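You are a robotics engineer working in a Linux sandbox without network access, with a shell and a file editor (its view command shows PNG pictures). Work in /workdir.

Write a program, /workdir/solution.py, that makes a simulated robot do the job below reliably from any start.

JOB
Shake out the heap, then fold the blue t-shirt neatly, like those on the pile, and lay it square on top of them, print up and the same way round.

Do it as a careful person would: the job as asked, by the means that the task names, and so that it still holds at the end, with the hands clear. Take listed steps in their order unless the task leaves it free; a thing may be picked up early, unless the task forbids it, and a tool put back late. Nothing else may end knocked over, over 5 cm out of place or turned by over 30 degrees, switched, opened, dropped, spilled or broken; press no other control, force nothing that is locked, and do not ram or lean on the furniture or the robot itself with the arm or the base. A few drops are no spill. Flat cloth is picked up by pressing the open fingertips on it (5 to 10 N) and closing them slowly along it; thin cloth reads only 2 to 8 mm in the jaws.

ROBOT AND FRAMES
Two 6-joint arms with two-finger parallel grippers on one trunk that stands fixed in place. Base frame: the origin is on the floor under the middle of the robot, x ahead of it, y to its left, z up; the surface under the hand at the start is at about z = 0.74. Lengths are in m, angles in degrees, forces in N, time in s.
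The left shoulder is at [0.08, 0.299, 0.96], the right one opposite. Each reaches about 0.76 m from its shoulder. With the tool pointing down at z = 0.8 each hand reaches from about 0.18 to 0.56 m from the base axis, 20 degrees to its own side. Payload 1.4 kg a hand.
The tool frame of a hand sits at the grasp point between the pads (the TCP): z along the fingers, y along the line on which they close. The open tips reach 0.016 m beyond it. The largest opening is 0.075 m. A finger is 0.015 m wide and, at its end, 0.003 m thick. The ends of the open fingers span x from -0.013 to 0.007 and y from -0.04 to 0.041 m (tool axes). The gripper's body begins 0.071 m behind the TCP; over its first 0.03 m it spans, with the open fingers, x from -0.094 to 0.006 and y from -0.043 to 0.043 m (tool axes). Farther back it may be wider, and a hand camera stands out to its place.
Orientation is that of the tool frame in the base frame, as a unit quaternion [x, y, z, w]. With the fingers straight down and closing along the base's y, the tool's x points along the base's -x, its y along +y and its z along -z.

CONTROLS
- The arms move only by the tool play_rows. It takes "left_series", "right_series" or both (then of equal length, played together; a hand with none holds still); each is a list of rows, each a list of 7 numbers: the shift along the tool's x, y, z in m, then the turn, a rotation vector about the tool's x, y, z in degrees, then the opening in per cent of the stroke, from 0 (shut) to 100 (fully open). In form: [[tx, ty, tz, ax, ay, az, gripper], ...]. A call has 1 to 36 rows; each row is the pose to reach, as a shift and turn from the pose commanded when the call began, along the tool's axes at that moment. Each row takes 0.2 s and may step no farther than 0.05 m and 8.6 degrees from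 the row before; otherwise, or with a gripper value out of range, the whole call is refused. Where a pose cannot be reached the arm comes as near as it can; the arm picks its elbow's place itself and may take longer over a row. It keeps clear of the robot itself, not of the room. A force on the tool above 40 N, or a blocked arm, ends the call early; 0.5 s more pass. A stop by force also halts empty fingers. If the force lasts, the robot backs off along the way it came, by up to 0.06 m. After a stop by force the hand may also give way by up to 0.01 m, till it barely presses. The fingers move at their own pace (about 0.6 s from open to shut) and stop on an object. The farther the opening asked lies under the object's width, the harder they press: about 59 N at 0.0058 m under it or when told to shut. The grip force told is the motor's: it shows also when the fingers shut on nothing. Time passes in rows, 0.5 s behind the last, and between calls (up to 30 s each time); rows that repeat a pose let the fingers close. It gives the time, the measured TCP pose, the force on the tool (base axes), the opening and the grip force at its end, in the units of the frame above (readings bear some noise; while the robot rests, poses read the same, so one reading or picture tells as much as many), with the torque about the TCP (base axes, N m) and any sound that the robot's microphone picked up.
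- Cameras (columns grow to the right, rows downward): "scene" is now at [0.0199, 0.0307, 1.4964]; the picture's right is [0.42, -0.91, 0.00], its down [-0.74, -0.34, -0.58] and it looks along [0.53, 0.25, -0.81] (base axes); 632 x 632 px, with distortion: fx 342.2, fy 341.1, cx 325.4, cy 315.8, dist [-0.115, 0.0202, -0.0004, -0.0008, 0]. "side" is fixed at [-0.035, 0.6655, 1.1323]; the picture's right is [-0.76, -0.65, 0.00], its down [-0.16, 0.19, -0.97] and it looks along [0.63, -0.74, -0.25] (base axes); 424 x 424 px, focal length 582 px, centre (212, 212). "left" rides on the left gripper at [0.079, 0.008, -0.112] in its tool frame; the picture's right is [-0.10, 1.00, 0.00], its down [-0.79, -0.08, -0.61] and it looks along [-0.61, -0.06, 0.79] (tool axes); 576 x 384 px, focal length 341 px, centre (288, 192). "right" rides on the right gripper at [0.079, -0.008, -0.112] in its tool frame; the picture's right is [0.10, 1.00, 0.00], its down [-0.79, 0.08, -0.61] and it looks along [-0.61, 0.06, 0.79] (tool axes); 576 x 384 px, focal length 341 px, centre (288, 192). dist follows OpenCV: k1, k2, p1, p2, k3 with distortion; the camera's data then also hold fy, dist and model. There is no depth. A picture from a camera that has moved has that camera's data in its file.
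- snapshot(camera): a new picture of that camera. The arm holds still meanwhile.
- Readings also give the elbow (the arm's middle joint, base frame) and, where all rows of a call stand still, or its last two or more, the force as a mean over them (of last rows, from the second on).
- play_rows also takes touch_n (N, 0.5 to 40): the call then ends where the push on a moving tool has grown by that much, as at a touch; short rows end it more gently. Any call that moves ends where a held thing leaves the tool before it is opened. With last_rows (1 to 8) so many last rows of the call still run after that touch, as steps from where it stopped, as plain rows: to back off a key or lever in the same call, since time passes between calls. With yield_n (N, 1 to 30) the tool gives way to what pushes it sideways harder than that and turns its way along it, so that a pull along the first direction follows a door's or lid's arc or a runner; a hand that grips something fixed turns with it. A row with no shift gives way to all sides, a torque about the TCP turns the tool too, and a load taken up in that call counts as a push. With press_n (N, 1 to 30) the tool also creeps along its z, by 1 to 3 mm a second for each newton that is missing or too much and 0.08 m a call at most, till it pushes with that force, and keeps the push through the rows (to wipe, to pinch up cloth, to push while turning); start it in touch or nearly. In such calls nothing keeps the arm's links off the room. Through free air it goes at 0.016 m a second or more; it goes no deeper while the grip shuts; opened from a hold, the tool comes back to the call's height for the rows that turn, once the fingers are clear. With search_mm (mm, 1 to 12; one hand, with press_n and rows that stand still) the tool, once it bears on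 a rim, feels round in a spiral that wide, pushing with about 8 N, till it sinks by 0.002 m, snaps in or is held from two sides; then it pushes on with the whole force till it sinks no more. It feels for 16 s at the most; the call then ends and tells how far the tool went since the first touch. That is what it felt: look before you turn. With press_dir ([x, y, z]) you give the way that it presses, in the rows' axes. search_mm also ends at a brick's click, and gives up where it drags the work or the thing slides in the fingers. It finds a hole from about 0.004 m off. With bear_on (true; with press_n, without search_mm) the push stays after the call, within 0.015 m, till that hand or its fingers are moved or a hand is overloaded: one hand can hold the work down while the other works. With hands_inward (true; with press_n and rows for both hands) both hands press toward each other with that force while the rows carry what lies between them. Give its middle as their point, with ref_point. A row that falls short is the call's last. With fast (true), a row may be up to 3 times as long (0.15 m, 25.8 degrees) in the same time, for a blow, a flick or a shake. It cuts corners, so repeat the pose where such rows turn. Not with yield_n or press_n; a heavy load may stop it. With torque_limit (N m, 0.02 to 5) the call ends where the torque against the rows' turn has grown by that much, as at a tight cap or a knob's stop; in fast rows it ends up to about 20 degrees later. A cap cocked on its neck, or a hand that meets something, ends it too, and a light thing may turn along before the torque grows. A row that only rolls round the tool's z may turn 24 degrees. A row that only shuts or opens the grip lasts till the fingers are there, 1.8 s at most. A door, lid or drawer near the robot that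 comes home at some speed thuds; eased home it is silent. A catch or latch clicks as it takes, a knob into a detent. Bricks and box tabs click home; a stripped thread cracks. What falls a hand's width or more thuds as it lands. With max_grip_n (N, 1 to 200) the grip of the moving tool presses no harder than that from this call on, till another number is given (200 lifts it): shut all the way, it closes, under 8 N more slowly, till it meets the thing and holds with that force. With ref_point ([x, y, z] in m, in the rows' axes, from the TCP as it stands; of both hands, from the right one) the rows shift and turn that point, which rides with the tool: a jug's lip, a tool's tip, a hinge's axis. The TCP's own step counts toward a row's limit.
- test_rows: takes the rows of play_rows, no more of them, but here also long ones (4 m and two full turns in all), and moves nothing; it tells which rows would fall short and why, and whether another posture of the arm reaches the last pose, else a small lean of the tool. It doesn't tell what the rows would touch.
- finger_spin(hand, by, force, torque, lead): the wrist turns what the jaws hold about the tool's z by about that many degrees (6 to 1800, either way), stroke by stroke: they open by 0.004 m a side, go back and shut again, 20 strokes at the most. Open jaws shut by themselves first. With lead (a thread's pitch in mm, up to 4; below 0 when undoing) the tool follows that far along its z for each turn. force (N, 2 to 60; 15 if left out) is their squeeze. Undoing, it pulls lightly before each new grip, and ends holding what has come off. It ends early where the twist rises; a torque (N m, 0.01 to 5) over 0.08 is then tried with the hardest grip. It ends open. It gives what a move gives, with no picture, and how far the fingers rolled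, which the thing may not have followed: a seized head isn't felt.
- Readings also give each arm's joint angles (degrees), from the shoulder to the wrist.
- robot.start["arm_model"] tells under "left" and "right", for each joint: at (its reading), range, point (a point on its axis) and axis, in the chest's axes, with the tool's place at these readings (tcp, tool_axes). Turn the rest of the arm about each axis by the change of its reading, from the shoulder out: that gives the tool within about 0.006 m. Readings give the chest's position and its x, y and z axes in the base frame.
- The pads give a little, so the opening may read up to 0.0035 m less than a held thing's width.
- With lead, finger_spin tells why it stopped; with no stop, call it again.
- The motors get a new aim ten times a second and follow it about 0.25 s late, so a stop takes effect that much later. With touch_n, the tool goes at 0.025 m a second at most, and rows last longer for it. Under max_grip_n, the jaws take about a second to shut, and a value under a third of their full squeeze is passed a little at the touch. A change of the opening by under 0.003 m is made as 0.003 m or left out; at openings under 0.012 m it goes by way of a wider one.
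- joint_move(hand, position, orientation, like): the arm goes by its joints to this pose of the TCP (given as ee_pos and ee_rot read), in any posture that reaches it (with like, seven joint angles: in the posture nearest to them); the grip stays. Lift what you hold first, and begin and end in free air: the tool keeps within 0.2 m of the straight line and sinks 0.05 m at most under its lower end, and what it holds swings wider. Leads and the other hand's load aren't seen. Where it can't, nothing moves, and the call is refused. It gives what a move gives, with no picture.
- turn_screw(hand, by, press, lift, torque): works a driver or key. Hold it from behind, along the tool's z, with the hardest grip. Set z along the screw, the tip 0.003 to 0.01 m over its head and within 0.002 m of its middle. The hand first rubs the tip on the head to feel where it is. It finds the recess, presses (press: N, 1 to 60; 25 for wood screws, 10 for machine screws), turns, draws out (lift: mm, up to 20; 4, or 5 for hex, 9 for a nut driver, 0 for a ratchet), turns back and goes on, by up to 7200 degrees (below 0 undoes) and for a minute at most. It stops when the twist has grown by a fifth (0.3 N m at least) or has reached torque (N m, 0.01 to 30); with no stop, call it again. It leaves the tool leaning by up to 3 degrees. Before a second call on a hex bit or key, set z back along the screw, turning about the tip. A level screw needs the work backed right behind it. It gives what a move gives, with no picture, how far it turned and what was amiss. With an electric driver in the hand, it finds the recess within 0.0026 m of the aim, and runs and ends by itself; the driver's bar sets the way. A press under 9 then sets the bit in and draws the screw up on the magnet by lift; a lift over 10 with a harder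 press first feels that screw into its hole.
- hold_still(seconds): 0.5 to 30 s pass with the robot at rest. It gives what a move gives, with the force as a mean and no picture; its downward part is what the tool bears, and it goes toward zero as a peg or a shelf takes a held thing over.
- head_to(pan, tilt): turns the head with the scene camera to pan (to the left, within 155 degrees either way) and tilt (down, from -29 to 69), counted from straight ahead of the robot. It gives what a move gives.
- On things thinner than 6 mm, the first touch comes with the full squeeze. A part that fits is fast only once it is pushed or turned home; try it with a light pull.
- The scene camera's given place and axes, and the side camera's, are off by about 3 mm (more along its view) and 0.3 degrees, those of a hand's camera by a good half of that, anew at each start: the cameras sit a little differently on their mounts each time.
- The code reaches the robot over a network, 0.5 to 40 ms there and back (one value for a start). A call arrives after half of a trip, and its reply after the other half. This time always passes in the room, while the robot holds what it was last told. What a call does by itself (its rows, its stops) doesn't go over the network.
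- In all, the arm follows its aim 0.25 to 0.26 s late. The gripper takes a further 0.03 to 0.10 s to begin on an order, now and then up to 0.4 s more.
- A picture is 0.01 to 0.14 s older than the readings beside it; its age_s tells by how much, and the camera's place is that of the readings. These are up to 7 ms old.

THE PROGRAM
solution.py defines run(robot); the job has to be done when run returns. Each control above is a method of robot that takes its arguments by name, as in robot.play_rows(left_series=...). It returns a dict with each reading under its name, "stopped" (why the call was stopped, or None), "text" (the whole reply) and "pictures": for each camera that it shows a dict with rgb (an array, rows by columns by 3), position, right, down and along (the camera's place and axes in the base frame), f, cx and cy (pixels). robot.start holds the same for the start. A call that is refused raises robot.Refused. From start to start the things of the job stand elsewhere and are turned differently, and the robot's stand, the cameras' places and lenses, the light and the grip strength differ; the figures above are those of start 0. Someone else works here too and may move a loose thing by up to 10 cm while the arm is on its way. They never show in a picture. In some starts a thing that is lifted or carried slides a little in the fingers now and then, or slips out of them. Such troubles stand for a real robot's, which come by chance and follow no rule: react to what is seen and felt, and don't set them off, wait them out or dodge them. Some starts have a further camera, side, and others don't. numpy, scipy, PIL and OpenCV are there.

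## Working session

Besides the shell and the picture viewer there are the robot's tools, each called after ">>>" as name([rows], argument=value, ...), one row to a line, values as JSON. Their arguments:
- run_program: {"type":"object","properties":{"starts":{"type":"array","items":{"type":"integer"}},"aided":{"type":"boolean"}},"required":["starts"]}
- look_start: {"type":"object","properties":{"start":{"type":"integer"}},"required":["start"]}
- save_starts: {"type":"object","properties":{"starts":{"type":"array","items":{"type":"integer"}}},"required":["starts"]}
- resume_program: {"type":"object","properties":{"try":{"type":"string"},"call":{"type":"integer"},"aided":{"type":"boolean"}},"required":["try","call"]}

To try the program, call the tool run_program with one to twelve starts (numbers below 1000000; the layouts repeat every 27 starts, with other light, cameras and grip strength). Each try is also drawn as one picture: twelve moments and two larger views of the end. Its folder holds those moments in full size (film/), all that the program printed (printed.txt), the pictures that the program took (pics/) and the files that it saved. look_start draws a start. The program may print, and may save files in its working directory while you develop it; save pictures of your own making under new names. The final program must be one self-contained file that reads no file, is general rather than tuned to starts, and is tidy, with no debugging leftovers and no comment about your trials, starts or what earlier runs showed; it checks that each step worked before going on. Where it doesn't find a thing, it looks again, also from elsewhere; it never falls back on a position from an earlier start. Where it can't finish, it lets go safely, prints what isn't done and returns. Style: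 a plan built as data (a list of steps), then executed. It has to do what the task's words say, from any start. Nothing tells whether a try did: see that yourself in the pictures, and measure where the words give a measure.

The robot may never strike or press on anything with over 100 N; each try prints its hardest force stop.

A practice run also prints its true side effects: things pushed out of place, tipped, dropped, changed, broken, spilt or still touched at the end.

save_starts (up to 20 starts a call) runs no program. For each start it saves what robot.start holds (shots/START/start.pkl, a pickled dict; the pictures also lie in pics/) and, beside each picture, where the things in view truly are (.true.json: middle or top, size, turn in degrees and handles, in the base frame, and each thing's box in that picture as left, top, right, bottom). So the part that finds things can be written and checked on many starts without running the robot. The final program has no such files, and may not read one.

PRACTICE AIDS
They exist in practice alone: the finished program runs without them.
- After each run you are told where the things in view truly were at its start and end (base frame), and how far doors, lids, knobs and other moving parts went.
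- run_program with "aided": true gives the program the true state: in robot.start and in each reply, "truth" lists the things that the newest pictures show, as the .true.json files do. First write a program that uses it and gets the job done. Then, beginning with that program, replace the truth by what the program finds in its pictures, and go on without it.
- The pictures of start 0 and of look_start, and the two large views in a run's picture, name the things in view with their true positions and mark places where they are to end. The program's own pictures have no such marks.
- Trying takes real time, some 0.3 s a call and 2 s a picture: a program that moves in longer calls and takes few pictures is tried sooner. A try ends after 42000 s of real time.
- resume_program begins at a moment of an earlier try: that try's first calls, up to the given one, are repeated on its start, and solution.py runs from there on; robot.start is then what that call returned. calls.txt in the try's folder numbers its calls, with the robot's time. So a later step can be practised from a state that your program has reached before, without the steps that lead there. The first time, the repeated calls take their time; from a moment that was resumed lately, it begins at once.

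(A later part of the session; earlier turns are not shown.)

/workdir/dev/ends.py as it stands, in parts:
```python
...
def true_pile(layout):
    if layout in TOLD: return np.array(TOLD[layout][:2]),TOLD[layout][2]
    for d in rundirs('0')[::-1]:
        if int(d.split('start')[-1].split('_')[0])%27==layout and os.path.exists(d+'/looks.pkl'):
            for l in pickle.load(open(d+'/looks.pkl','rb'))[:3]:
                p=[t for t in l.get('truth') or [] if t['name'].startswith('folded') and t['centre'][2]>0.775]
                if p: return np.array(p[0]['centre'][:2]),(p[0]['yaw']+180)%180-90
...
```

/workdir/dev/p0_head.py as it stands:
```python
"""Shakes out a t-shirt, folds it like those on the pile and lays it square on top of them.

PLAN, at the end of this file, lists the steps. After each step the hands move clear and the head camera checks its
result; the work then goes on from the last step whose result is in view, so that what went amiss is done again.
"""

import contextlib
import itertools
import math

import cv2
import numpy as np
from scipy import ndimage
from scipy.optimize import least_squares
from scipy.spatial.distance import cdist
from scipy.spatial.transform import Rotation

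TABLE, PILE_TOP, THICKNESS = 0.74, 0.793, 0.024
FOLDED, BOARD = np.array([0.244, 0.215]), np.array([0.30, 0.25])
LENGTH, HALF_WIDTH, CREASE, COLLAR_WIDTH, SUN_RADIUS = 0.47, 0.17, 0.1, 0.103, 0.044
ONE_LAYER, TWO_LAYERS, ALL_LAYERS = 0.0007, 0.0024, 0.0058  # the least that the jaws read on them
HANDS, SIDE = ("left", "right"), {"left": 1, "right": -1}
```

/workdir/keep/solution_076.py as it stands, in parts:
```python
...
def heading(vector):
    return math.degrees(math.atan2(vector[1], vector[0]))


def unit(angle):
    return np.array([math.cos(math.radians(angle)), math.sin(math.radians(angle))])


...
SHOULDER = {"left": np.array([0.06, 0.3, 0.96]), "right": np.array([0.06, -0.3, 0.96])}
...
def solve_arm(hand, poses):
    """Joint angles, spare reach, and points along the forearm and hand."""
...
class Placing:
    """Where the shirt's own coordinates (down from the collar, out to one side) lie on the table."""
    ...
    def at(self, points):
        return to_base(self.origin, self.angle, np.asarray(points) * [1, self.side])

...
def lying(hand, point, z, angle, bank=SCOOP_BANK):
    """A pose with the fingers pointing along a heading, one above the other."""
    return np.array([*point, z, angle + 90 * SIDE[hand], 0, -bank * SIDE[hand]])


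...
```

```bash
cd /workdir && cat > tmp/cap.py <<'E'
exec(open('/workdir/keep/solution_076.py').read())
for z in (0.82,0.88,0.98):
  for bank in (66,74,80):
    row=[]
    for yaw in (0,10,20,30,40,50,60):
        ds=np.arange(0.6,0.8,0.002)
        P=np.array([lying('right',SHOULDER['right'][:2]+d*unit(10),z,10+yaw,bank) for d in ds])
        ok=solve_arm('right',P)[1]>0.006
        row.append('%d:%.3f'%(yaw,ds[ok].max()))
    print(z,bank,*row)
for L,(c,a) in {8:((0.72,-0.13),34),13:((0.719,-0.136),46),15:((0.73,-0.143),59),25:((0.706,-0.126),53)}.items():
    p=Placing(np.array(c),a)
    for own in ((0.05,-0.075),(0.035,-0.07),(0.02,-0.07),(0,-0.07)):
        q=p.at(own); v=q-SHOULDER['right'][:2]
        hs=np.arange(0,100.); P=np.array([lying('right',q,0.82,h,76) for h in hs]); ok=solve_arm('right',P)[1]>0.006
        print(L,own,'d %.3f dir %.0f'%(np.linalg.norm(v),heading(v)),'best own heading',hs[ok].max()-a if ok.any() else None)
E
python3 tmp/cap.py; python3 - <<'E'
import sys; sys.path.insert(0,'/workdir/dev')
from ends import true_pile
for l in (8,23): print(l,true_pile(l))
E
python3 dev/seen2.py 076_start364:96; grep -h "held\|off" runs/07[012]*/log.txt | cut -c1-200; sed -n '/^def run/,$p' dev/p3_job.py; tail -n +5 runs/072_start310/log.txt | grep -v LOOK | cut -c1-130 | head -60
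```

```text
8 (array([ 0.706, -0.125]), 36.0)
23 (array([ 0.723, -0.091]), 37.0)
076_start364:96 {'left': array([ 0.007,  0.001, -0.001, -0.038, -0.016,  0.057]), 'right': array([ 0.002, -0.005, -0.008, -0.025,  0.019,  0.009])}
  held {'left': array([0.148, 0.075]), 'right': array([ 0.15 , -0.083])} sun [0.082 0.004] {'left': 0.7318219775120899, 'right': 0.7461384753642949}
  #22 LOOK placed held {'centre': [0.689, -0.119, 0.82], 'top_z': 0.891, 'own_corners': [[0.7, -0.042, 0.795], [0.762, -0.091, 0.833], [0.704, -0.098, 0.808], [0.711, -0.141, 0.823]], 'lies_open': 0.2
  off [2. 9.]
  #23 LOOK placed held {'centre': [0.689, -0.119, 0.82], 'top_z': 0.891, 'own_corners': [[0.7, -0.042, 0.795], [0.762, -0.091, 0.833], [0.704, -0.098, 0.808], [0.711, -0.141, 0.823]], 'lies_open': 0.2
  #25 LOOK placed held {'centre': [0.706, -0.116, 0.808], 'top_z': 0.845, 'own_corners': [[0.7, -0.041, 0.795], [0.786, -0.078, 0.807], [0.717, -0.091, 0.799], [0.726, -0.132, 0.816]], 'lies_open': 0.
  #29 LOOK placed held {'centre': [0.705, -0.115, 0.808], 'top_z': 0.844, 'own_corners': [[0.7, -0.037, 0.795], [0.785, -0.076, 0.806], [0.715, -0.089, 0.798], [0.725, -0.131, 0.815]], 'lies_open': 0.
  #31 LOOK placed held {'centre': [0.705, -0.115, 0.808], 'top_z': 0.844, 'own_corners': [[0.7, -0.037, 0.795], [0.785, -0.076, 0.806], [0.715, -0.089, 0.798], [0.725, -0.131, 0.815]], 'lies_open': 0.
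  held {'left': array([0.149, 0.074]), 'right': array([ 0.15 , -0.083])} sun [0.081 0.004] {'left': 0.7317286217848428, 'right': 0.74617077472896}
  #22 LOOK placed held {'centre': [0.688, -0.12, 0.821], 'top_z': 0.89, 'own_corners': [[0.691, -0.051, 0.795], [0.761, -0.093, 0.835], [0.704, -0.1, 0.809], [0.71, -0.143, 0.82]], 'lies_open': 0.2, '
  off [2. 7.]
  #23 LOOK placed held {'centre': [0.688, -0.12, 0.821], 'top_z': 0.89, 'own_corners': [[0.691, -0.051, 0.795], [0.761, -0.093, 0.835], [0.704, -0.1, 0.809], [0.71, -0.143, 0.82]], 'lies_open': 0.2, '
  #25 LOOK placed held {'centre': [0.702, -0.123, 0.809], 'top_z': 0.85, 'own_corners': [[0.692, -0.051, 0.794], [0.781, -0.094, 0.819], [0.712, -0.096, 0.799], [0.72, -0.141, 0.816]], 'lies_open': 0.
  #29 LOOK placed held {'centre': [0.7, -0.121, 0.81], 'top_z': 0.849, 'own_corners': [[0.691, -0.049, 0.795], [0.778, -0.09, 0.817], [0.709, -0.093, 0.799], [0.717, -0.138, 0.816]], 'lies_open': 0.25
  #31 LOOK placed held {'centre': [0.7, -0.121, 0.81], 'top_z': 0.849, 'own_corners': [[0.691, -0.049, 0.795], [0.778, -0.09, 0.817], [0.709, -0.093, 0.799], [0.717, -0.138, 0.816]], 'lies_open': 0.25
  held {'left': array([0.154, 0.077]), 'right': array([ 0.156, -0.065])} sun [ 0.071 -0.003] {'left': 0.7294289338375047, 'right': 0.7525493685820843}
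  #20 LOOK placed held {'centre': [0.709, -0.138, 0.819], 'top_z': 0.897, 'own_corners': [[0.761, -0.023, 0.795], [0.779, -0.096, 0.824], [0.716, -0.175, 0.804], [0.731, -0.152, 0.812]], 'lies_open': 
  off [-1. -3.]
  #21 LOOK placed held {'centre': [0.709, -0.138, 0.819], 'top_z': 0.897, 'own_corners': [[0.761, -0.023, 0.795], [0.779, -0.096, 0.824], [0.716, -0.175, 0.804], [0.731, -0.152, 0.812]], 'lies_open': 
  #23 LOOK placed held {'centre': [0.723, -0.143, 0.807], 'top_z': 0.844, 'own_corners': [[0.763, -0.023, 0.795], [0.803, -0.102, 0.806], [0.722, -0.17, 0.805], [0.737, -0.15, 0.814]], 'lies_open': 0.
  #27 LOOK placed held {'centre': [0.721, -0.141, 0.808], 'top_z': 0.844, 'own_corners': [[0.758, -0.021, 0.795], [0.801, -0.1, 0.806], [0.721, -0.169, 0.805], [0.736, -0.148, 0.814]], 'lies_open': 0.
  #29 LOOK placed held {'centre': [0.721, -0.141, 0.808], 'top_z': 0.844, 'own_corners': [[0.758, -0.021, 0.795], [0.801, -0.1, 0.806], [0.721, -0.169, 0.805], [0.736, -0.148, 0.814]], 'lies_open': 0.
def run(robot):
    robot = Counting(robot)  # DEV
    job, step, found, tries = Job(robot), 0, None, 0
    LOG["job"] = job  # DEV
    for _ in range(MOST_ACTIONS):
        name, action, _, most_tries = PLAN[step]
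        log("STEP", name, "t", job.arms.reading["time"])  # DEV
        print(f"{job.arms.reading['time']:.0f} s: {name}")
        try:
            action(job, found)
        except (Trouble, robot.Refused) as trouble:
            print(f"Could not {name}: {trouble}.")
            log("TROUBLE", trouble)  # DEV
        LOG["tag"] = TAGS[step]  # DEV
        job.look()
        if step == 0 and robot.start["time"] > 0: step = resume(job)  # DEV
        tried, (step, found) = step, next_step(job, step)
        if step == len(PLAN):
            print("The shirt lies folded on the pile.")
            return
        tries = tries + 1 if step == tried else 0
        if tries == most_tries:
            if step <= FRESH_START:
                break
            step, found, tries = FRESH_START, None, 0
    print(f"Not done: {', '.join(name for name, *_ in PLAN[step:])}.")
  station 0.3560000000000001 -0.04799999999999982 100.0 [-0.007  0.052  0.067  0.097  0.025 -0.001  0.099  0.286  0.116  0.402  0.
  station 0.3640000000000001 0.4560000000000006 -72.0 [ 0.041  0.045 -0.001  0.116  0.051  0.048  0.141  0.071  0.393  0.01   0.02
  station 0.3640000000000001 0.36800000000000055 -68.0 [ 0.071 -0.004  0.032  0.063  0.037  0.074  0.008  0.063 -0.004  0.441  0.0
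  pile (array([ 0.727, -0.14 ]), 45.79670091587596)
  packet [0.459 0.163] -8.675657399610753 [0.232 0.208] fill 0.95 out 0.005 [-0.045 -0.003]
STEP lay it on the pile t 234.9
  #6 t=239.3 real=8 rows=7
      l [0.516 0.272 0.86 ] y31 t0 b-66 err=[-6  2 -1] F=[-6 -3  2] w=45.3
      r [0.48  0.05  0.864] y-49 t0 b66 err=[-3 -1  0] F=[-6 -3  2] w=45.6
  #7 t=241.2 real=9 rows=7
      l [0.516 0.272 0.758] y31 t0 b-66 err=[-3  0  3] F=[-7 -3  4] w=45.3
      r [0.48  0.05  0.762] y-49 t0 b66 err=[-2  1 13] F=[-6 -5  8] w=45.3
  #8 t=242.0 real=10 rows=1
      l [0.516 0.272 0.751] y31 t0 b-66 err=[-3  1  3] F=[-6 -3  3] w=45.3
      r [0.48  0.05  0.755] y-49 t0 b66 err=[ 0  3 20] F=[-8 -6 11] w=45.3
  #9 t=242.7 real=11 rows=1
      l [0.516 0.272 0.744] y31 t0 b-66 err=[-1  1  8] F=[-7 -2  6] w=45.0
  #10 t=245.9 real=42 rows=13
      l [0.508 0.215 0.727] y31 t0 b-66 err=[ 5  2 13] F=[-1  2  4] w=6.6
      r [0.489 0.108 0.751] y-49 t0 b66 err=[ 2 -1 12] F=[-4 -5  7] w=7.5
  #11 t=246.8 real=58 rows=2
      l [0.511 0.236 0.745] y31 t0 b-66 err=[-5 -5 -6] F=[ 0 -3 -2] w=6.6
      r [0.486 0.086 0.769] y-49 t0 b66 err=[ 1  4 -4] F=[ 5  4 -4] w=7.5
  held {'left': array([0.154, 0.077]), 'right': array([ 0.156, -0.065])} sun [ 0.071 -0.003] {'left': 0.7294289338375047, 'right':
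  #13 t=252.3 real=138 rows=23
      l [0.406 0.246 0.981] y31 t0 b-66 err=[ -3  -1 -12] F=[-1 -1 -4] w=6.6
      r [0.385 0.106 1.007] y63 t80 b-1 err=[-4  4 -7] F=[-1  3 -4] w=7.5
  #14 t=256.1 real=193 rows=16 gap=0.045
      l [ 0.565 -0.195  0.981] y83 t-6 b-66 err=[1 5 7] F=[-8 12 -2] w=6.3
      r [ 0.672 -0.289  1.007] y13 t80 b-1 err=[-7  6  0] F=[-9  1 -1] w=7.2
  #16 t=259.4 real=242 rows=13 gap=0.044
      l [ 0.69  -0.051  0.812] y89 t0 b-74 err=[-9  1 -8] F=[-9  5  4] w=6.3
      r [ 0.76  -0.127  0.866] y44 t60 b-38 err=[-4  0  4] F=[-13  -4   1] w=7.2
  #17 t=260.1 real=255 rows=1 gap=0.059
      l [ 0.699 -0.053  0.812] y89 t0 b-74 err=[-3 -4 14] F=[-11   6   4] w=6.3
      r [ 0.764 -0.128  0.866] y44 t60 b-38 err=[-2  1  8] F=[-14  -4   1] w=7.5
  #18 t=261.3 real=274 rows=3
      l [ 0.699 -0.053  0.787] y83 t0 b-74 err=[ 1 -1 15] F=[-9  6  6] w=6.3
  #19 t=262.0 real=286 rows=1
      l [ 0.699 -0.053  0.78 ] y83 t0 b-74 err=[ 2 -3 21] F=[-10   7   7] w=6.3
  off [-1. -3.]
  #22 t=270.3 real=487 rows=36
      r [ 0.817 -0.259  0.916] y-87 t0 b66 err=[ -1   5 -24] F=[-2  1 -2] w=22.5
  #24 t=271.1 real=525 rows=1
      l [ 0.699 -0.053  0.813] y83 t0 b-74 err=[ 2 -2 -7] F=[ 9 -5 -6] w=6.3
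  #25 t=271.8 real=549 rows=1
      l [ 0.699 -0.053  0.823] y83 t0 b-74 err=[  0  -1 -12] F=[ 9 -6 -6] w=6.3
  #26 t=273.8 real=608 rows=6
      l [ 0.648 -0.004  0.878] y83 t0 b-74 err=[  1  -1 -13] F=[ 5 -4 -1] w=22.5
  #28 t=276.1 real=619 rows=8
      l [0.17  0.55  0.965] y60 t5 b0 err=[19  3 -3] F=[-3 -2 -3] w=37.5
      r [ 0.17  -0.55   0.965] y-60 t5 b0 err=[17 -6 -1] F=[ 1 -5  3] w=37.5
  #30 t=278.3 real=623 rows=8
      r [ 0.77  -0.122  0.916] y-82 t0 b56 err=[-2  5 14] F=[-6  0 -2] w=0.0
  #31 t=279.6 real=627 rows=3
      r [ 0.77  -0.122  0.839] y-76 t0 b56 err=[ 2  1 10] F=[1 0 1] w=0.0
  #32 t=281.5 real=671 rows=7
      r [ 0.789 -0.24   0.835] y-85 t0 b56 err=[-1  0  1] F=[0 0 1] w=0.0
  #33 t=282.5 real=690 rows=2
      r [ 0.79  -0.25   0.916] y-92 t0 b56 err=[  0   0 -24] F=[-2  0 -2] w=0.0Traceback (most recent call last):
  File "/workdir/tmp/cap.py", line 9, in <module>
    row.append('%d:%.3f'%(yaw,ds[ok].max()))
                              ~~~~~~~~~~^^
    return umr_maximum(a, axis, None, out, keepdims, initial, where)
ValueError: zero-size array to reduction operation maximum which has no identity
```

```bash
cd /workdir && sed -i 's/ds\[ok\].max()/ds[ok].max(initial=0)/; s/np.arange(0.6,0.8/np.arange(0.5,0.8/' tmp/cap.py && python3 tmp/cap.py
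```

```text
0.82 66 0:0.760 10:0.748 20:0.728 30:0.702 40:0.670 50:0.632 60:0.582
0.82 74 0:0.770 10:0.756 20:0.736 30:0.710 40:0.680 50:0.644 60:0.596
0.82 80 0:0.770 10:0.758 20:0.738 30:0.712 40:0.682 50:0.648 60:0.606
0.88 66 0:0.762 10:0.748 20:0.728 30:0.702 40:0.670 50:0.630 60:0.578
0.88 74 0:0.774 10:0.760 20:0.740 30:0.714 40:0.684 50:0.646 60:0.596
0.88 80 0:0.778 10:0.766 20:0.746 30:0.720 40:0.690 50:0.654 60:0.610
0.98 66 0:0.746 10:0.732 20:0.712 30:0.684 40:0.650 50:0.608 60:0.552
0.98 74 0:0.766 10:0.752 20:0.732 30:0.706 40:0.672 50:0.632 60:0.576
0.98 80 0:0.776 10:0.762 20:0.742 30:0.716 40:0.686 50:0.648 60:0.600
8 (0.05, -0.075) d 0.756 dir 10 best own heading -13.0
8 (0.035, -0.07) d 0.740 dir 10 best own heading -5.0
8 (0.02, -0.07) d 0.726 dir 10 best own heading 0.0
8 (0, -0.07) d 0.708 dir 9 best own heading 6.0
13 (0.05, -0.075) d 0.762 dir 11 best own heading -28.0
13 (0.035, -0.07) d 0.747 dir 11 best own heading -20.0
13 (0.02, -0.07) d 0.735 dir 10 best own heading -15.0
13 (0, -0.07) d 0.719 dir 9 best own heading -9.0
15 (0.05, -0.075) d 0.777 dir 12 best own heading -55.0
15 (0.035, -0.07) d 0.763 dir 11 best own heading -41.0
15 (0.02, -0.07) d 0.753 dir 11 best own heading -36.0
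15 (0, -0.07) d 0.740 dir 9 best own heading -31.0
25 (0.05, -0.075) d 0.755 dir 13 best own heading -29.0
25 (0.035, -0.07) d 0.740 dir 12 best own heading -22.0
25 (0.02, -0.07) d 0.729 dir 12 best own heading -18.0
25 (0, -0.07) d 0.714 dir 11 best own heading -13.0
```

```bash
cd /workdir; for f in $(ls -tr dev/p3_*old.py); do echo "== $f $(stat -c %y $f | cut -c6-16)"; grep -A1 -n "def .*pile" $f | cut -c1-200; done; grep -n "def lay_on_pile" -A45 dev/p3_side_old.py | cut -c1-220; ls runs | sed 's/_start.*//' | uniq -c | awk '{printf "%s:%s ",$2,$1}'; ls *.md dev/*.md notes* 2>/dev/null
```

```text
== dev/p3_side_old.py 01-03 12:30
326:    def lay_on_pile(self):
327-        """Lifts the folded shirt by its fold, turns its face up and draws it onto the pile."""
== dev/p3_shoulder_old.py 01-03 13:38
298:    def lay_on_pile(self):
299-        """Lifts the folded shirt by its fold, turns its face up and draws it onto the pile."""
== dev/p3_flap_old.py 01-03 16:31
343:    def lay_on_pile(self):
344-        """Lifts the folded shirt by its fold, turns its face up and draws it onto the pile."""
== dev/p3_017_old.py 01-03 22:07
338:    def lay_on_pile(self):
339-        """Lifts the strip across its middle, so that the lower half falls behind, and draws it onto the pile."""
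== dev/p3_018_old.py 01-03 22:40
323:    def lay_on_pile(self):
324-        """Lifts the strip across its middle, so that the lower half falls behind, and draws it onto the pile."""
== dev/p3_020_old.py 01-03 22:48
341:    def lay_on_pile(self):
342-        """Lifts the strip across its middle, so that the lower half falls behind, and draws it onto the pile."""
== dev/p3_022_old.py 01-03 23:16
416:    def lay_on_pile(self):
417-        """Lifts the packet by the corners of its collar edge and draws it onto the pile."""
== dev/p3_026_old.py 01-04 00:09
477:    def lay_on_pile(self):
478-        """Lifts the folded shirt by its sides, next to the collar, and draws it onto the pile."""
== dev/p3_027_old.py 01-04 01:01
481:    def lay_on_pile(self):
482-        """Lifts the folded shirt by its sides, next to the collar, and draws it onto the pile."""
== dev/p3_028_old.py 01-04 02:22
378:    def lies_beside_pile(self):
379-        return self.shirt and self.sun_due is None and self.grips({"left": self.spot("left", SHOULDER["left"][:2])})
--
444:    def lies_on_pile(self):
445-        stack = self.sun_due is not None and not self.shirt and self.table.stack(self.view, PILE_TOP + 0.015)
--
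591:    def lay_on_pile(self, found):
592-        """Lifts the folded shirt by its sides, next to the collar, and draws it onto the pile."""
== dev/p3_034_old.py 01-04 03:52
389:    def lies_beside_pile(self):
390-        return self.shirt and self.sun_due is None and self.grips({"left": self.spot("left", SHOULDER["left"][:2])})
--
455:    def lies_on_pile(self):
456-        stack = self.sun_due is not None and not self.shirt and self.table.stack(self.view, PILE_TOP + 0.015)
--
606:    def lay_on_pile(self, found):
607-        """Lifts the folded shirt by its sides, next to the collar, and draws it onto the pile."""
== dev/p3_035_old.py 01-04 05:02
392:    def lies_beside_pile(self):
393-        return self.shirt and self.sun_due is None and self.grips({"left": self.spot("left", SHOULDER["left"][:2])})
--
458:    def lies_on_pile(self):
459-        stack = self.sun_due is not None and not self.shirt and self.table.stack(self.view)
--
610:    def lay_on_pile(self, found):
611-        """Lifts the folded shirt by its sides, next to the collar, and draws it onto the pile."""
== dev/p3_040_old.py 01-04 09:45
393:    def lies_beside_pile(self):
394-        return self.shirt and self.sun_due is None and self.grips({"left": self.spot("left", SHOULDER["left"][:2])})
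--
459:    def lies_on_pile(self):
460-        stack = self.sun_due is not None and not self.shirt and self.table.stack(self.view)
--
618:    def lay_on_pile(self, found):
619-        """Lifts the folded shirt by its sides, next to the collar, and draws it onto the pile."""
== dev/p3_042_old.py 01-04 12:05
412:    def lies_beside_pile(self):
413-        return self.shirt and self.sun_due is None and self.grips({"left": self.spot("left", SHOULDER["left"][:2])})
--
476:    def lies_on_pile(self):
477-        stack = self.sun_due is not None and not self.shirt and self.table.stack(self.view)
--
628:    def lay_on_pile(self, found):
629-        """Lifts the folded shirt by its sides, next to the collar, and draws it onto the pile."""
== dev/p3_047_old.py 01-04 13:42
416:    def grown_pile(self):
417-        """The pile with the cloth that has been added to it, or None."""
--
437:    def lies_beside_pile(self):
438-        return self.shirt and self.sun_due is None and self.grips({"left": self.spot("left", SHOULDER["left"][:2])})
--
502:    def lies_on_pile(self):
503-        stack = not self.shirt and self.grown_pile()
--
654:    def lay_on_pile(self, found):
655-        """Lifts the folded shirt by its sides, next to the collar, and draws it onto the pile."""
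== dev/p3_058_old.py 01-04 15:16
431:    def grown_pile(self):
432-        """The pile with the cloth that has been added to it, or None."""
--
452:    def lies_beside_pile(self):
453-        return self.shirt and self.sun_due is None and self.grips({"left": self.spot("left", SHOULDER["left"][:2])})
--
517:    def lies_on_pile(self):
518-        stack = not self.shirt and self.grown_pile()
--
673:    def lay_on_pile(self, found):
674-        """Lifts the folded shirt by its sides, next to the collar, and draws it onto the pile."""
== dev/p3_059_old.py 01-04 17:38
431:    def grown_pile(self):
432-        """The pile with the cloth that has been added to it, or None."""
--
452:    def lies_beside_pile(self):
453-        return self.shirt and self.sun_due is None and self.grips({"left": self.spot("left", SHOULDER["left"][:2])})
--
517:    def lies_on_pile(self):
518-        stack = not self.shirt and self.grown_pile()
--
673:    def lay_on_pile(self, found):
674-        """Lifts the folded shirt by its sides, next to the collar, and draws it onto the pile."""
== dev/p3_064_old.py 01-05 00:08
500:    def grown_pile(self):
501-        """The pile with the cloth that has been added to it, or None."""
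--
522:    def lies_beside_pile(self):
523-        return self.shirt and self.sun_due is None and self.grips({"left": self.spot("left", SHOULDER["left"][:2])})
--
594:    def lies_on_pile(self):
595-        stack = not self.shirt and self.grown_pile()
--
768:    def lay_on_pile(self, found):
769-        """Lifts the folded shirt by its sides, next to the collar, and draws it onto the pile."""
== dev/p3_073_old.py 01-05 08:16
502:    def grown_pile(self):
503-        """The pile with the cloth that has been added to it, or None."""
--
524:    def lies_beside_pile(self):
525-        return self.shirt and self.sun_due is None and self.grips({"left": self.spot("left", SHOULDER["left"][:2])})
--
596:    def lies_on_pile(self):
597-        stack = not self.shirt and self.grown_pile()
--
770:    def lay_on_pile(self, found):
771-        """Lifts the folded shirt by its sides, next to the collar, and draws it onto the pile."""
== dev/p3_074_old.py 01-05 09:29
502:    def grown_pile(self):
503-        """The pile with the cloth that has been added to it, or None."""
--
524:    def lies_beside_pile(self):
525-        return self.shirt and self.sun_due is None and self.grips({"left": self.spot("left", SHOULDER["left"][:2])})
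--
596:    def lies_on_pile(self):
597-        stack = not self.shirt and self.grown_pile()
--
770:    def lay_on_pile(self, found):
771-        """Lifts the folded shirt by its sides, next to the collar, and draws it onto the pile."""
326:    def lay_on_pile(self):
327-        """Lifts the folded shirt by its fold, turns its face up and draws it onto the pile."""
328-        arms, shirt = self.arms, self.clear_view("packet")
329-        middle, angle, size = shirt.box(self.folding.angle)
330-        log("  packet", middle, angle, size)  # DEV
331-        pile, collar = self.table.pile
332-        half = size[1] / 2 - INSET
333-        fold, end = to_base(middle, angle, (size[0] / 2 - INSET, 0)), to_base(pile, collar, (INSET - size[0] / 2, 0))
334-        turn = wrap(collar - angle)
335-
336-        def pair(centre, towards):
337-            return {hand: to_base(centre, towards, (0, side * half)) for hand, side in zip(HANDS, (1, -1))}
338-
339-        self.pinch(pair(fold, angle), {hand: facing(hand, point, 0)[3] + 20 - turn for hand, point in pair(end, collar).items()})
340-        first_yaw = {hand: arms.pose[hand][3] for hand in HANDS}
341-
342-        def stage(centre, share, z, tilt):
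343-            return {hand: np.array([*point, z, first_yaw[hand] + share * turn, tilt])
344-                    for hand, point in pair(centre, angle + share * turn).items()}
345-
346-        lifted, beyond = fold - 0.1 * unit(angle), end + (size[0] + 0.005) * unit(collar)
347-        high = PILE_TOP + size[0] + 0.04
348-        stages = [stage(lifted, 0, high, 20)]
349-        stages += [stage(lifted + share * (beyond - lifted), share, high, 20 + 50 * share) for share in np.linspace(0.2, 1, 5)]
350-        arms.play({hand: [(each[hand], None) for each in stages] + [(None, None)] * 2 for hand in HANDS})
351-        self.check_hold(HANDS)
352-        self.picture("hanging")  # DEV
353-        if "side" in self.robot.start["pictures"]: log_look(self.robot.snapshot(camera="side"), "hanging")  # DEV
354-        stages = [stage(beyond, 1, high - 0.04, 70), stage(end + 0.04 * unit(collar), 1, PILE_TOP + 0.06, 20), stage(end, 1, PILE_TOP + TOUCH + 0.014, 8)]
355-        arms.play({hand: [(each[hand], None) for each in stages] for hand in HANDS}, speed=0.15)
356-        self.picture("placed held")  # DEV
357-        self.release(HANDS, press=0.008)
358-        self.park()
359-        self.picture("final")  # DEV
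360-        if "side" in self.robot.start["pictures"]: log_look(self.robot.snapshot(camera="side"), "final")  # DEV
361-
362-    def let_go(self):
363-        """Lowers whatever is held onto the table, opens the hands and takes them clear."""
364-        arms = self.arms
365-        holding = [hand for hand in HANDS if arms.opening[hand] < 10]
366-        high = [hand for hand in holding if arms.pose[hand][2] > 0.83]
367-        if high and self.spreading:
368-            arms.play({hand: [(facing(hand, self.spreading.at((0.45 if hand == "left" else 0.1, 0.1)), 0.8), None)] for hand in high})
369-        if holding:
370-            self.release(holding)
371-        self.let_go_at = {}
003:1 004:3 005:12 006:4 007:1 008:1 009:12 010:12 011:12 012:1 013:1 014:1 015:1 016:12 017:12 018:1 019:1 020:1 021:1 022:1 023:1 024:1 025:1 026:1 027:12 028:12 029:1 030:1 031:1 032:1 033:1 034:1 035:12 036:1 037:1 038:1 039:1 040:12 041:1 042:12 043:1 044:1 045:1 046:1 047:12 048:1 049:1 050:1 051:1 052:1 053:1 054:1 055:1 056:1 057:1 058:12 059:12 060:1 061:1 062:1 063:1 064:1 065:1 066:1 067:1 068:1 069:1 070:1 071:1 072:1 073:12 074:1 075:1 076:10 
```

```bash
cd /workdir && sed -n '/def is_packet/,/def survey/p' dev/p3_job.py | head -90; sed -n '/^PLAN/,/^def run/p' dev/p3_job.py; grep -n "def inside_edges" -A12 dev/p2_see.py; grep -n "^class Placing" -A28 dev/p2_see.py; grep -n "ALL_LAYERS\|^TABLE\|PILE_TOP =" dev/p0_head.py
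```

```text
    def is_packet(self):
        shirt = self.shirt
        if shirt.sun_area < 0.0042:
            return None
        middle, angle, size = shirt.box(heading(shirt.points.mean(axis=0) - shirt.sun))
        packet = Placing(middle, angle)
        sticking_out = (np.abs(packet.own(shirt.outline)) - size / 2).max()
        log("  packet", middle, angle, size, "fill %.2f out %.3f" % (shirt.area / size.prod(), sticking_out), packet.own(shirt.sun))  # DEV
        square = shirt.area > 0.86 * size.prod() and sticking_out < 0.015
        neat = square and np.all(np.abs(size - FOLDED) < self.tolerance())
        return (packet, size) if neat and abs(packet.own(shirt.sun)[1]) < 0.025 else None

    def packet_points_away(self):
        found = self.is_packet()
        turned = found and abs(found[0].angle - PACKET_HEADING) < 20
        return found if turned and self.way_to_room(found[0]) < 0.045 else None

    def lies_on_pile(self):
        stack = not self.shirt and self.grown_pile()
        if not stack or not 0.0042 < stack.sun_area < 0.008:
            return False
        added, eye = stack.outline[self.bare_pile.depth(stack.outline) < -0.006], self.view["position"]
        # The outline in view may be the upper or the lower edge of the added cloth.
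        edges = [added + (added - eye[:2]) * lower / (eye[2] - PILE_TOP) for lower in (-0.006, 0.012)]
        overhang = (np.abs(to_local(*self.table.pile, edges)) - FOLDED / 2).max(axis=2).min(axis=0).max(initial=0)
        log("  stack overhang %.3f sun %.4f added %.4f" % (overhang, stack.sun_area, area(stack.mask & (self.bare_pile.field < -0.004))), to_local(self.sun_due, self.table.pile[1], stack.sun))  # DEV
        return max(overhang, *np.abs(to_local(self.sun_due, self.table.pile[1], stack.sun)) + 0.004) < self.tolerance()

    # ------------------------------------------------------------ steps

    def survey(self, _):
PLAN = [
    ("find the pile and the shirt", Job.survey, Job.sees_things, 3),
    ("bring the shirt in front of the robot", Job.fetch, Job.lies_beside_pile, 5),
    ("shake out the heap", Job.shake_out, Job.is_shaken, 5),
    ("spread the shirt", Job.spread, Job.shows_hem, 40),
    ("swing it out flat", Job.lay_by_hem, Job.lies_flat, 5),
    ("turn it on its back", Job.turn_on_back, Job.lies_on_back, 3),
    ("fold its far side in", Job.fold_far_side, Job.has_one_side_in, 3),
    ("fold its near side in", Job.fold_near_side, Job.is_strip, 3),
    ("draw it closer", Job.draw_closer, Job.strip_is_near, 4),
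    ("fold it in half", Job.fold_in_half, Job.is_packet, 3),
    ("turn it round", Job.turn_packet, Job.packet_points_away, 4),
    ("lay it on the pile", Job.lay_on_pile, Job.lies_on_pile, 5),
]
ON_TABLE, FRESH_START, MOST_ACTIONS = range(1, len(PLAN) - 1), 3, 90


def next_step(job, tried):
    """The step that follows the last one whose result is in view, and what that one's check has found."""
    def check(step):
        try:
            return (step not in ON_TABLE or job.shirt and job.sun_due is None) and PLAN[step][2](job)
        except Trouble:
            return None

    step, found = next(((step + 1, found) for step in range(tried, -1, -1) if (found := check(step))), (0, None))
    if step == tried + 1 and step in ON_TABLE and (ahead := check(step)):
        return step + 1, ahead
    return step, found


def run(robot):
142:    def inside_edges(self, frame, along, inset):
143-        """For each hand the point that lies so far inside its edge of the region, at one place along a frame."""
144-        across = self.section(frame, 0, along, 0.015)
145-        return {"left": frame.at((along, across.max() - inset)), "right": frame.at((along, across.min() + inset))}
146-
147-    def inside_top(self, frame, out, inset):
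148-        """The point that lies so far inside the region's upper end, at one place across a frame."""
149-        return frame.at((self.section(frame, 1, out, 0.004).min() + inset, out))
150-
151-    def template(self, frame, least):
152-        """The part of the outline that lies beyond a point of a frame, along both its axes."""
153-        own = frame.own(self.outline[::10])
154-        return Template(*[pair for pair in zip(own, own[1:]) if np.all(pair[0] > least)])
356:class Placing:
357-    """Where the shirt's own coordinates (down from the collar, out to one side) lie on the table."""
358-
359-    def __init__(self, origin, angle, side=1):
360-        self.origin, self.angle, self.side = np.array(origin), float(angle), float(side)
361-
362-    def at(self, points):
363-        return to_base(self.origin, self.angle, np.asarray(points) * [1, self.side])
364-
365-    def own(self, points):
366-        return to_local(self.origin, self.angle, points) * [1, self.side]
367-
368-    def moved(self, down, out, turn=0):
369-        return Placing(self.at((down, out)), self.angle + turn, self.side)
370-
371-    def toward(self, other, share):
372-        origin = self.origin + share * (other.origin - self.origin)
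373-        return Placing(origin, self.angle + share * (other.angle - self.angle), self.side)
374-
375-
376-# Points and parts of the outline of the flat shirt, in its own coordinates.
377-BACK_NECK, COLLAR, SUN = (0.02, 0.0), (0.0, 0.057), (0.175, 0.0)
378-CUFF_TOP, CUFF_LOW, HEM = (0.125, 0.262), (0.21, 0.2), (LENGTH, HALF_WIDTH)
379-SEAM, ARMPIT = (0.04, 0.152), (0.195, 0.17)  # DEV
380-BODY = Template([(0.3, -HALF_WIDTH), (LENGTH, -HALF_WIDTH), HEM, (0.3, HALF_WIDTH)])
381-NEAR_PART = Template([(0.027, 0.12), COLLAR, BACK_NECK, (0.0, -0.057), (0.036, -0.14)],
382-                     [(0.24, -HALF_WIDTH), (LENGTH, -HALF_WIDTH), (LENGTH, 0.08)])
383-ONE_SIDE = Template([(LENGTH, -0.08), (LENGTH, 0.08)], [(0.45, CREASE), (0.04, CREASE)],
384-                    [COLLAR, BACK_NECK, (0.0, -0.057)])
18:TABLE, PILE_TOP, THICKNESS = 0.74, 0.793, 0.024
21:ONE_LAYER, TWO_LAYERS, ALL_LAYERS = 0.0007, 0.0024, 0.0058  # the least that the jaws read on them
```

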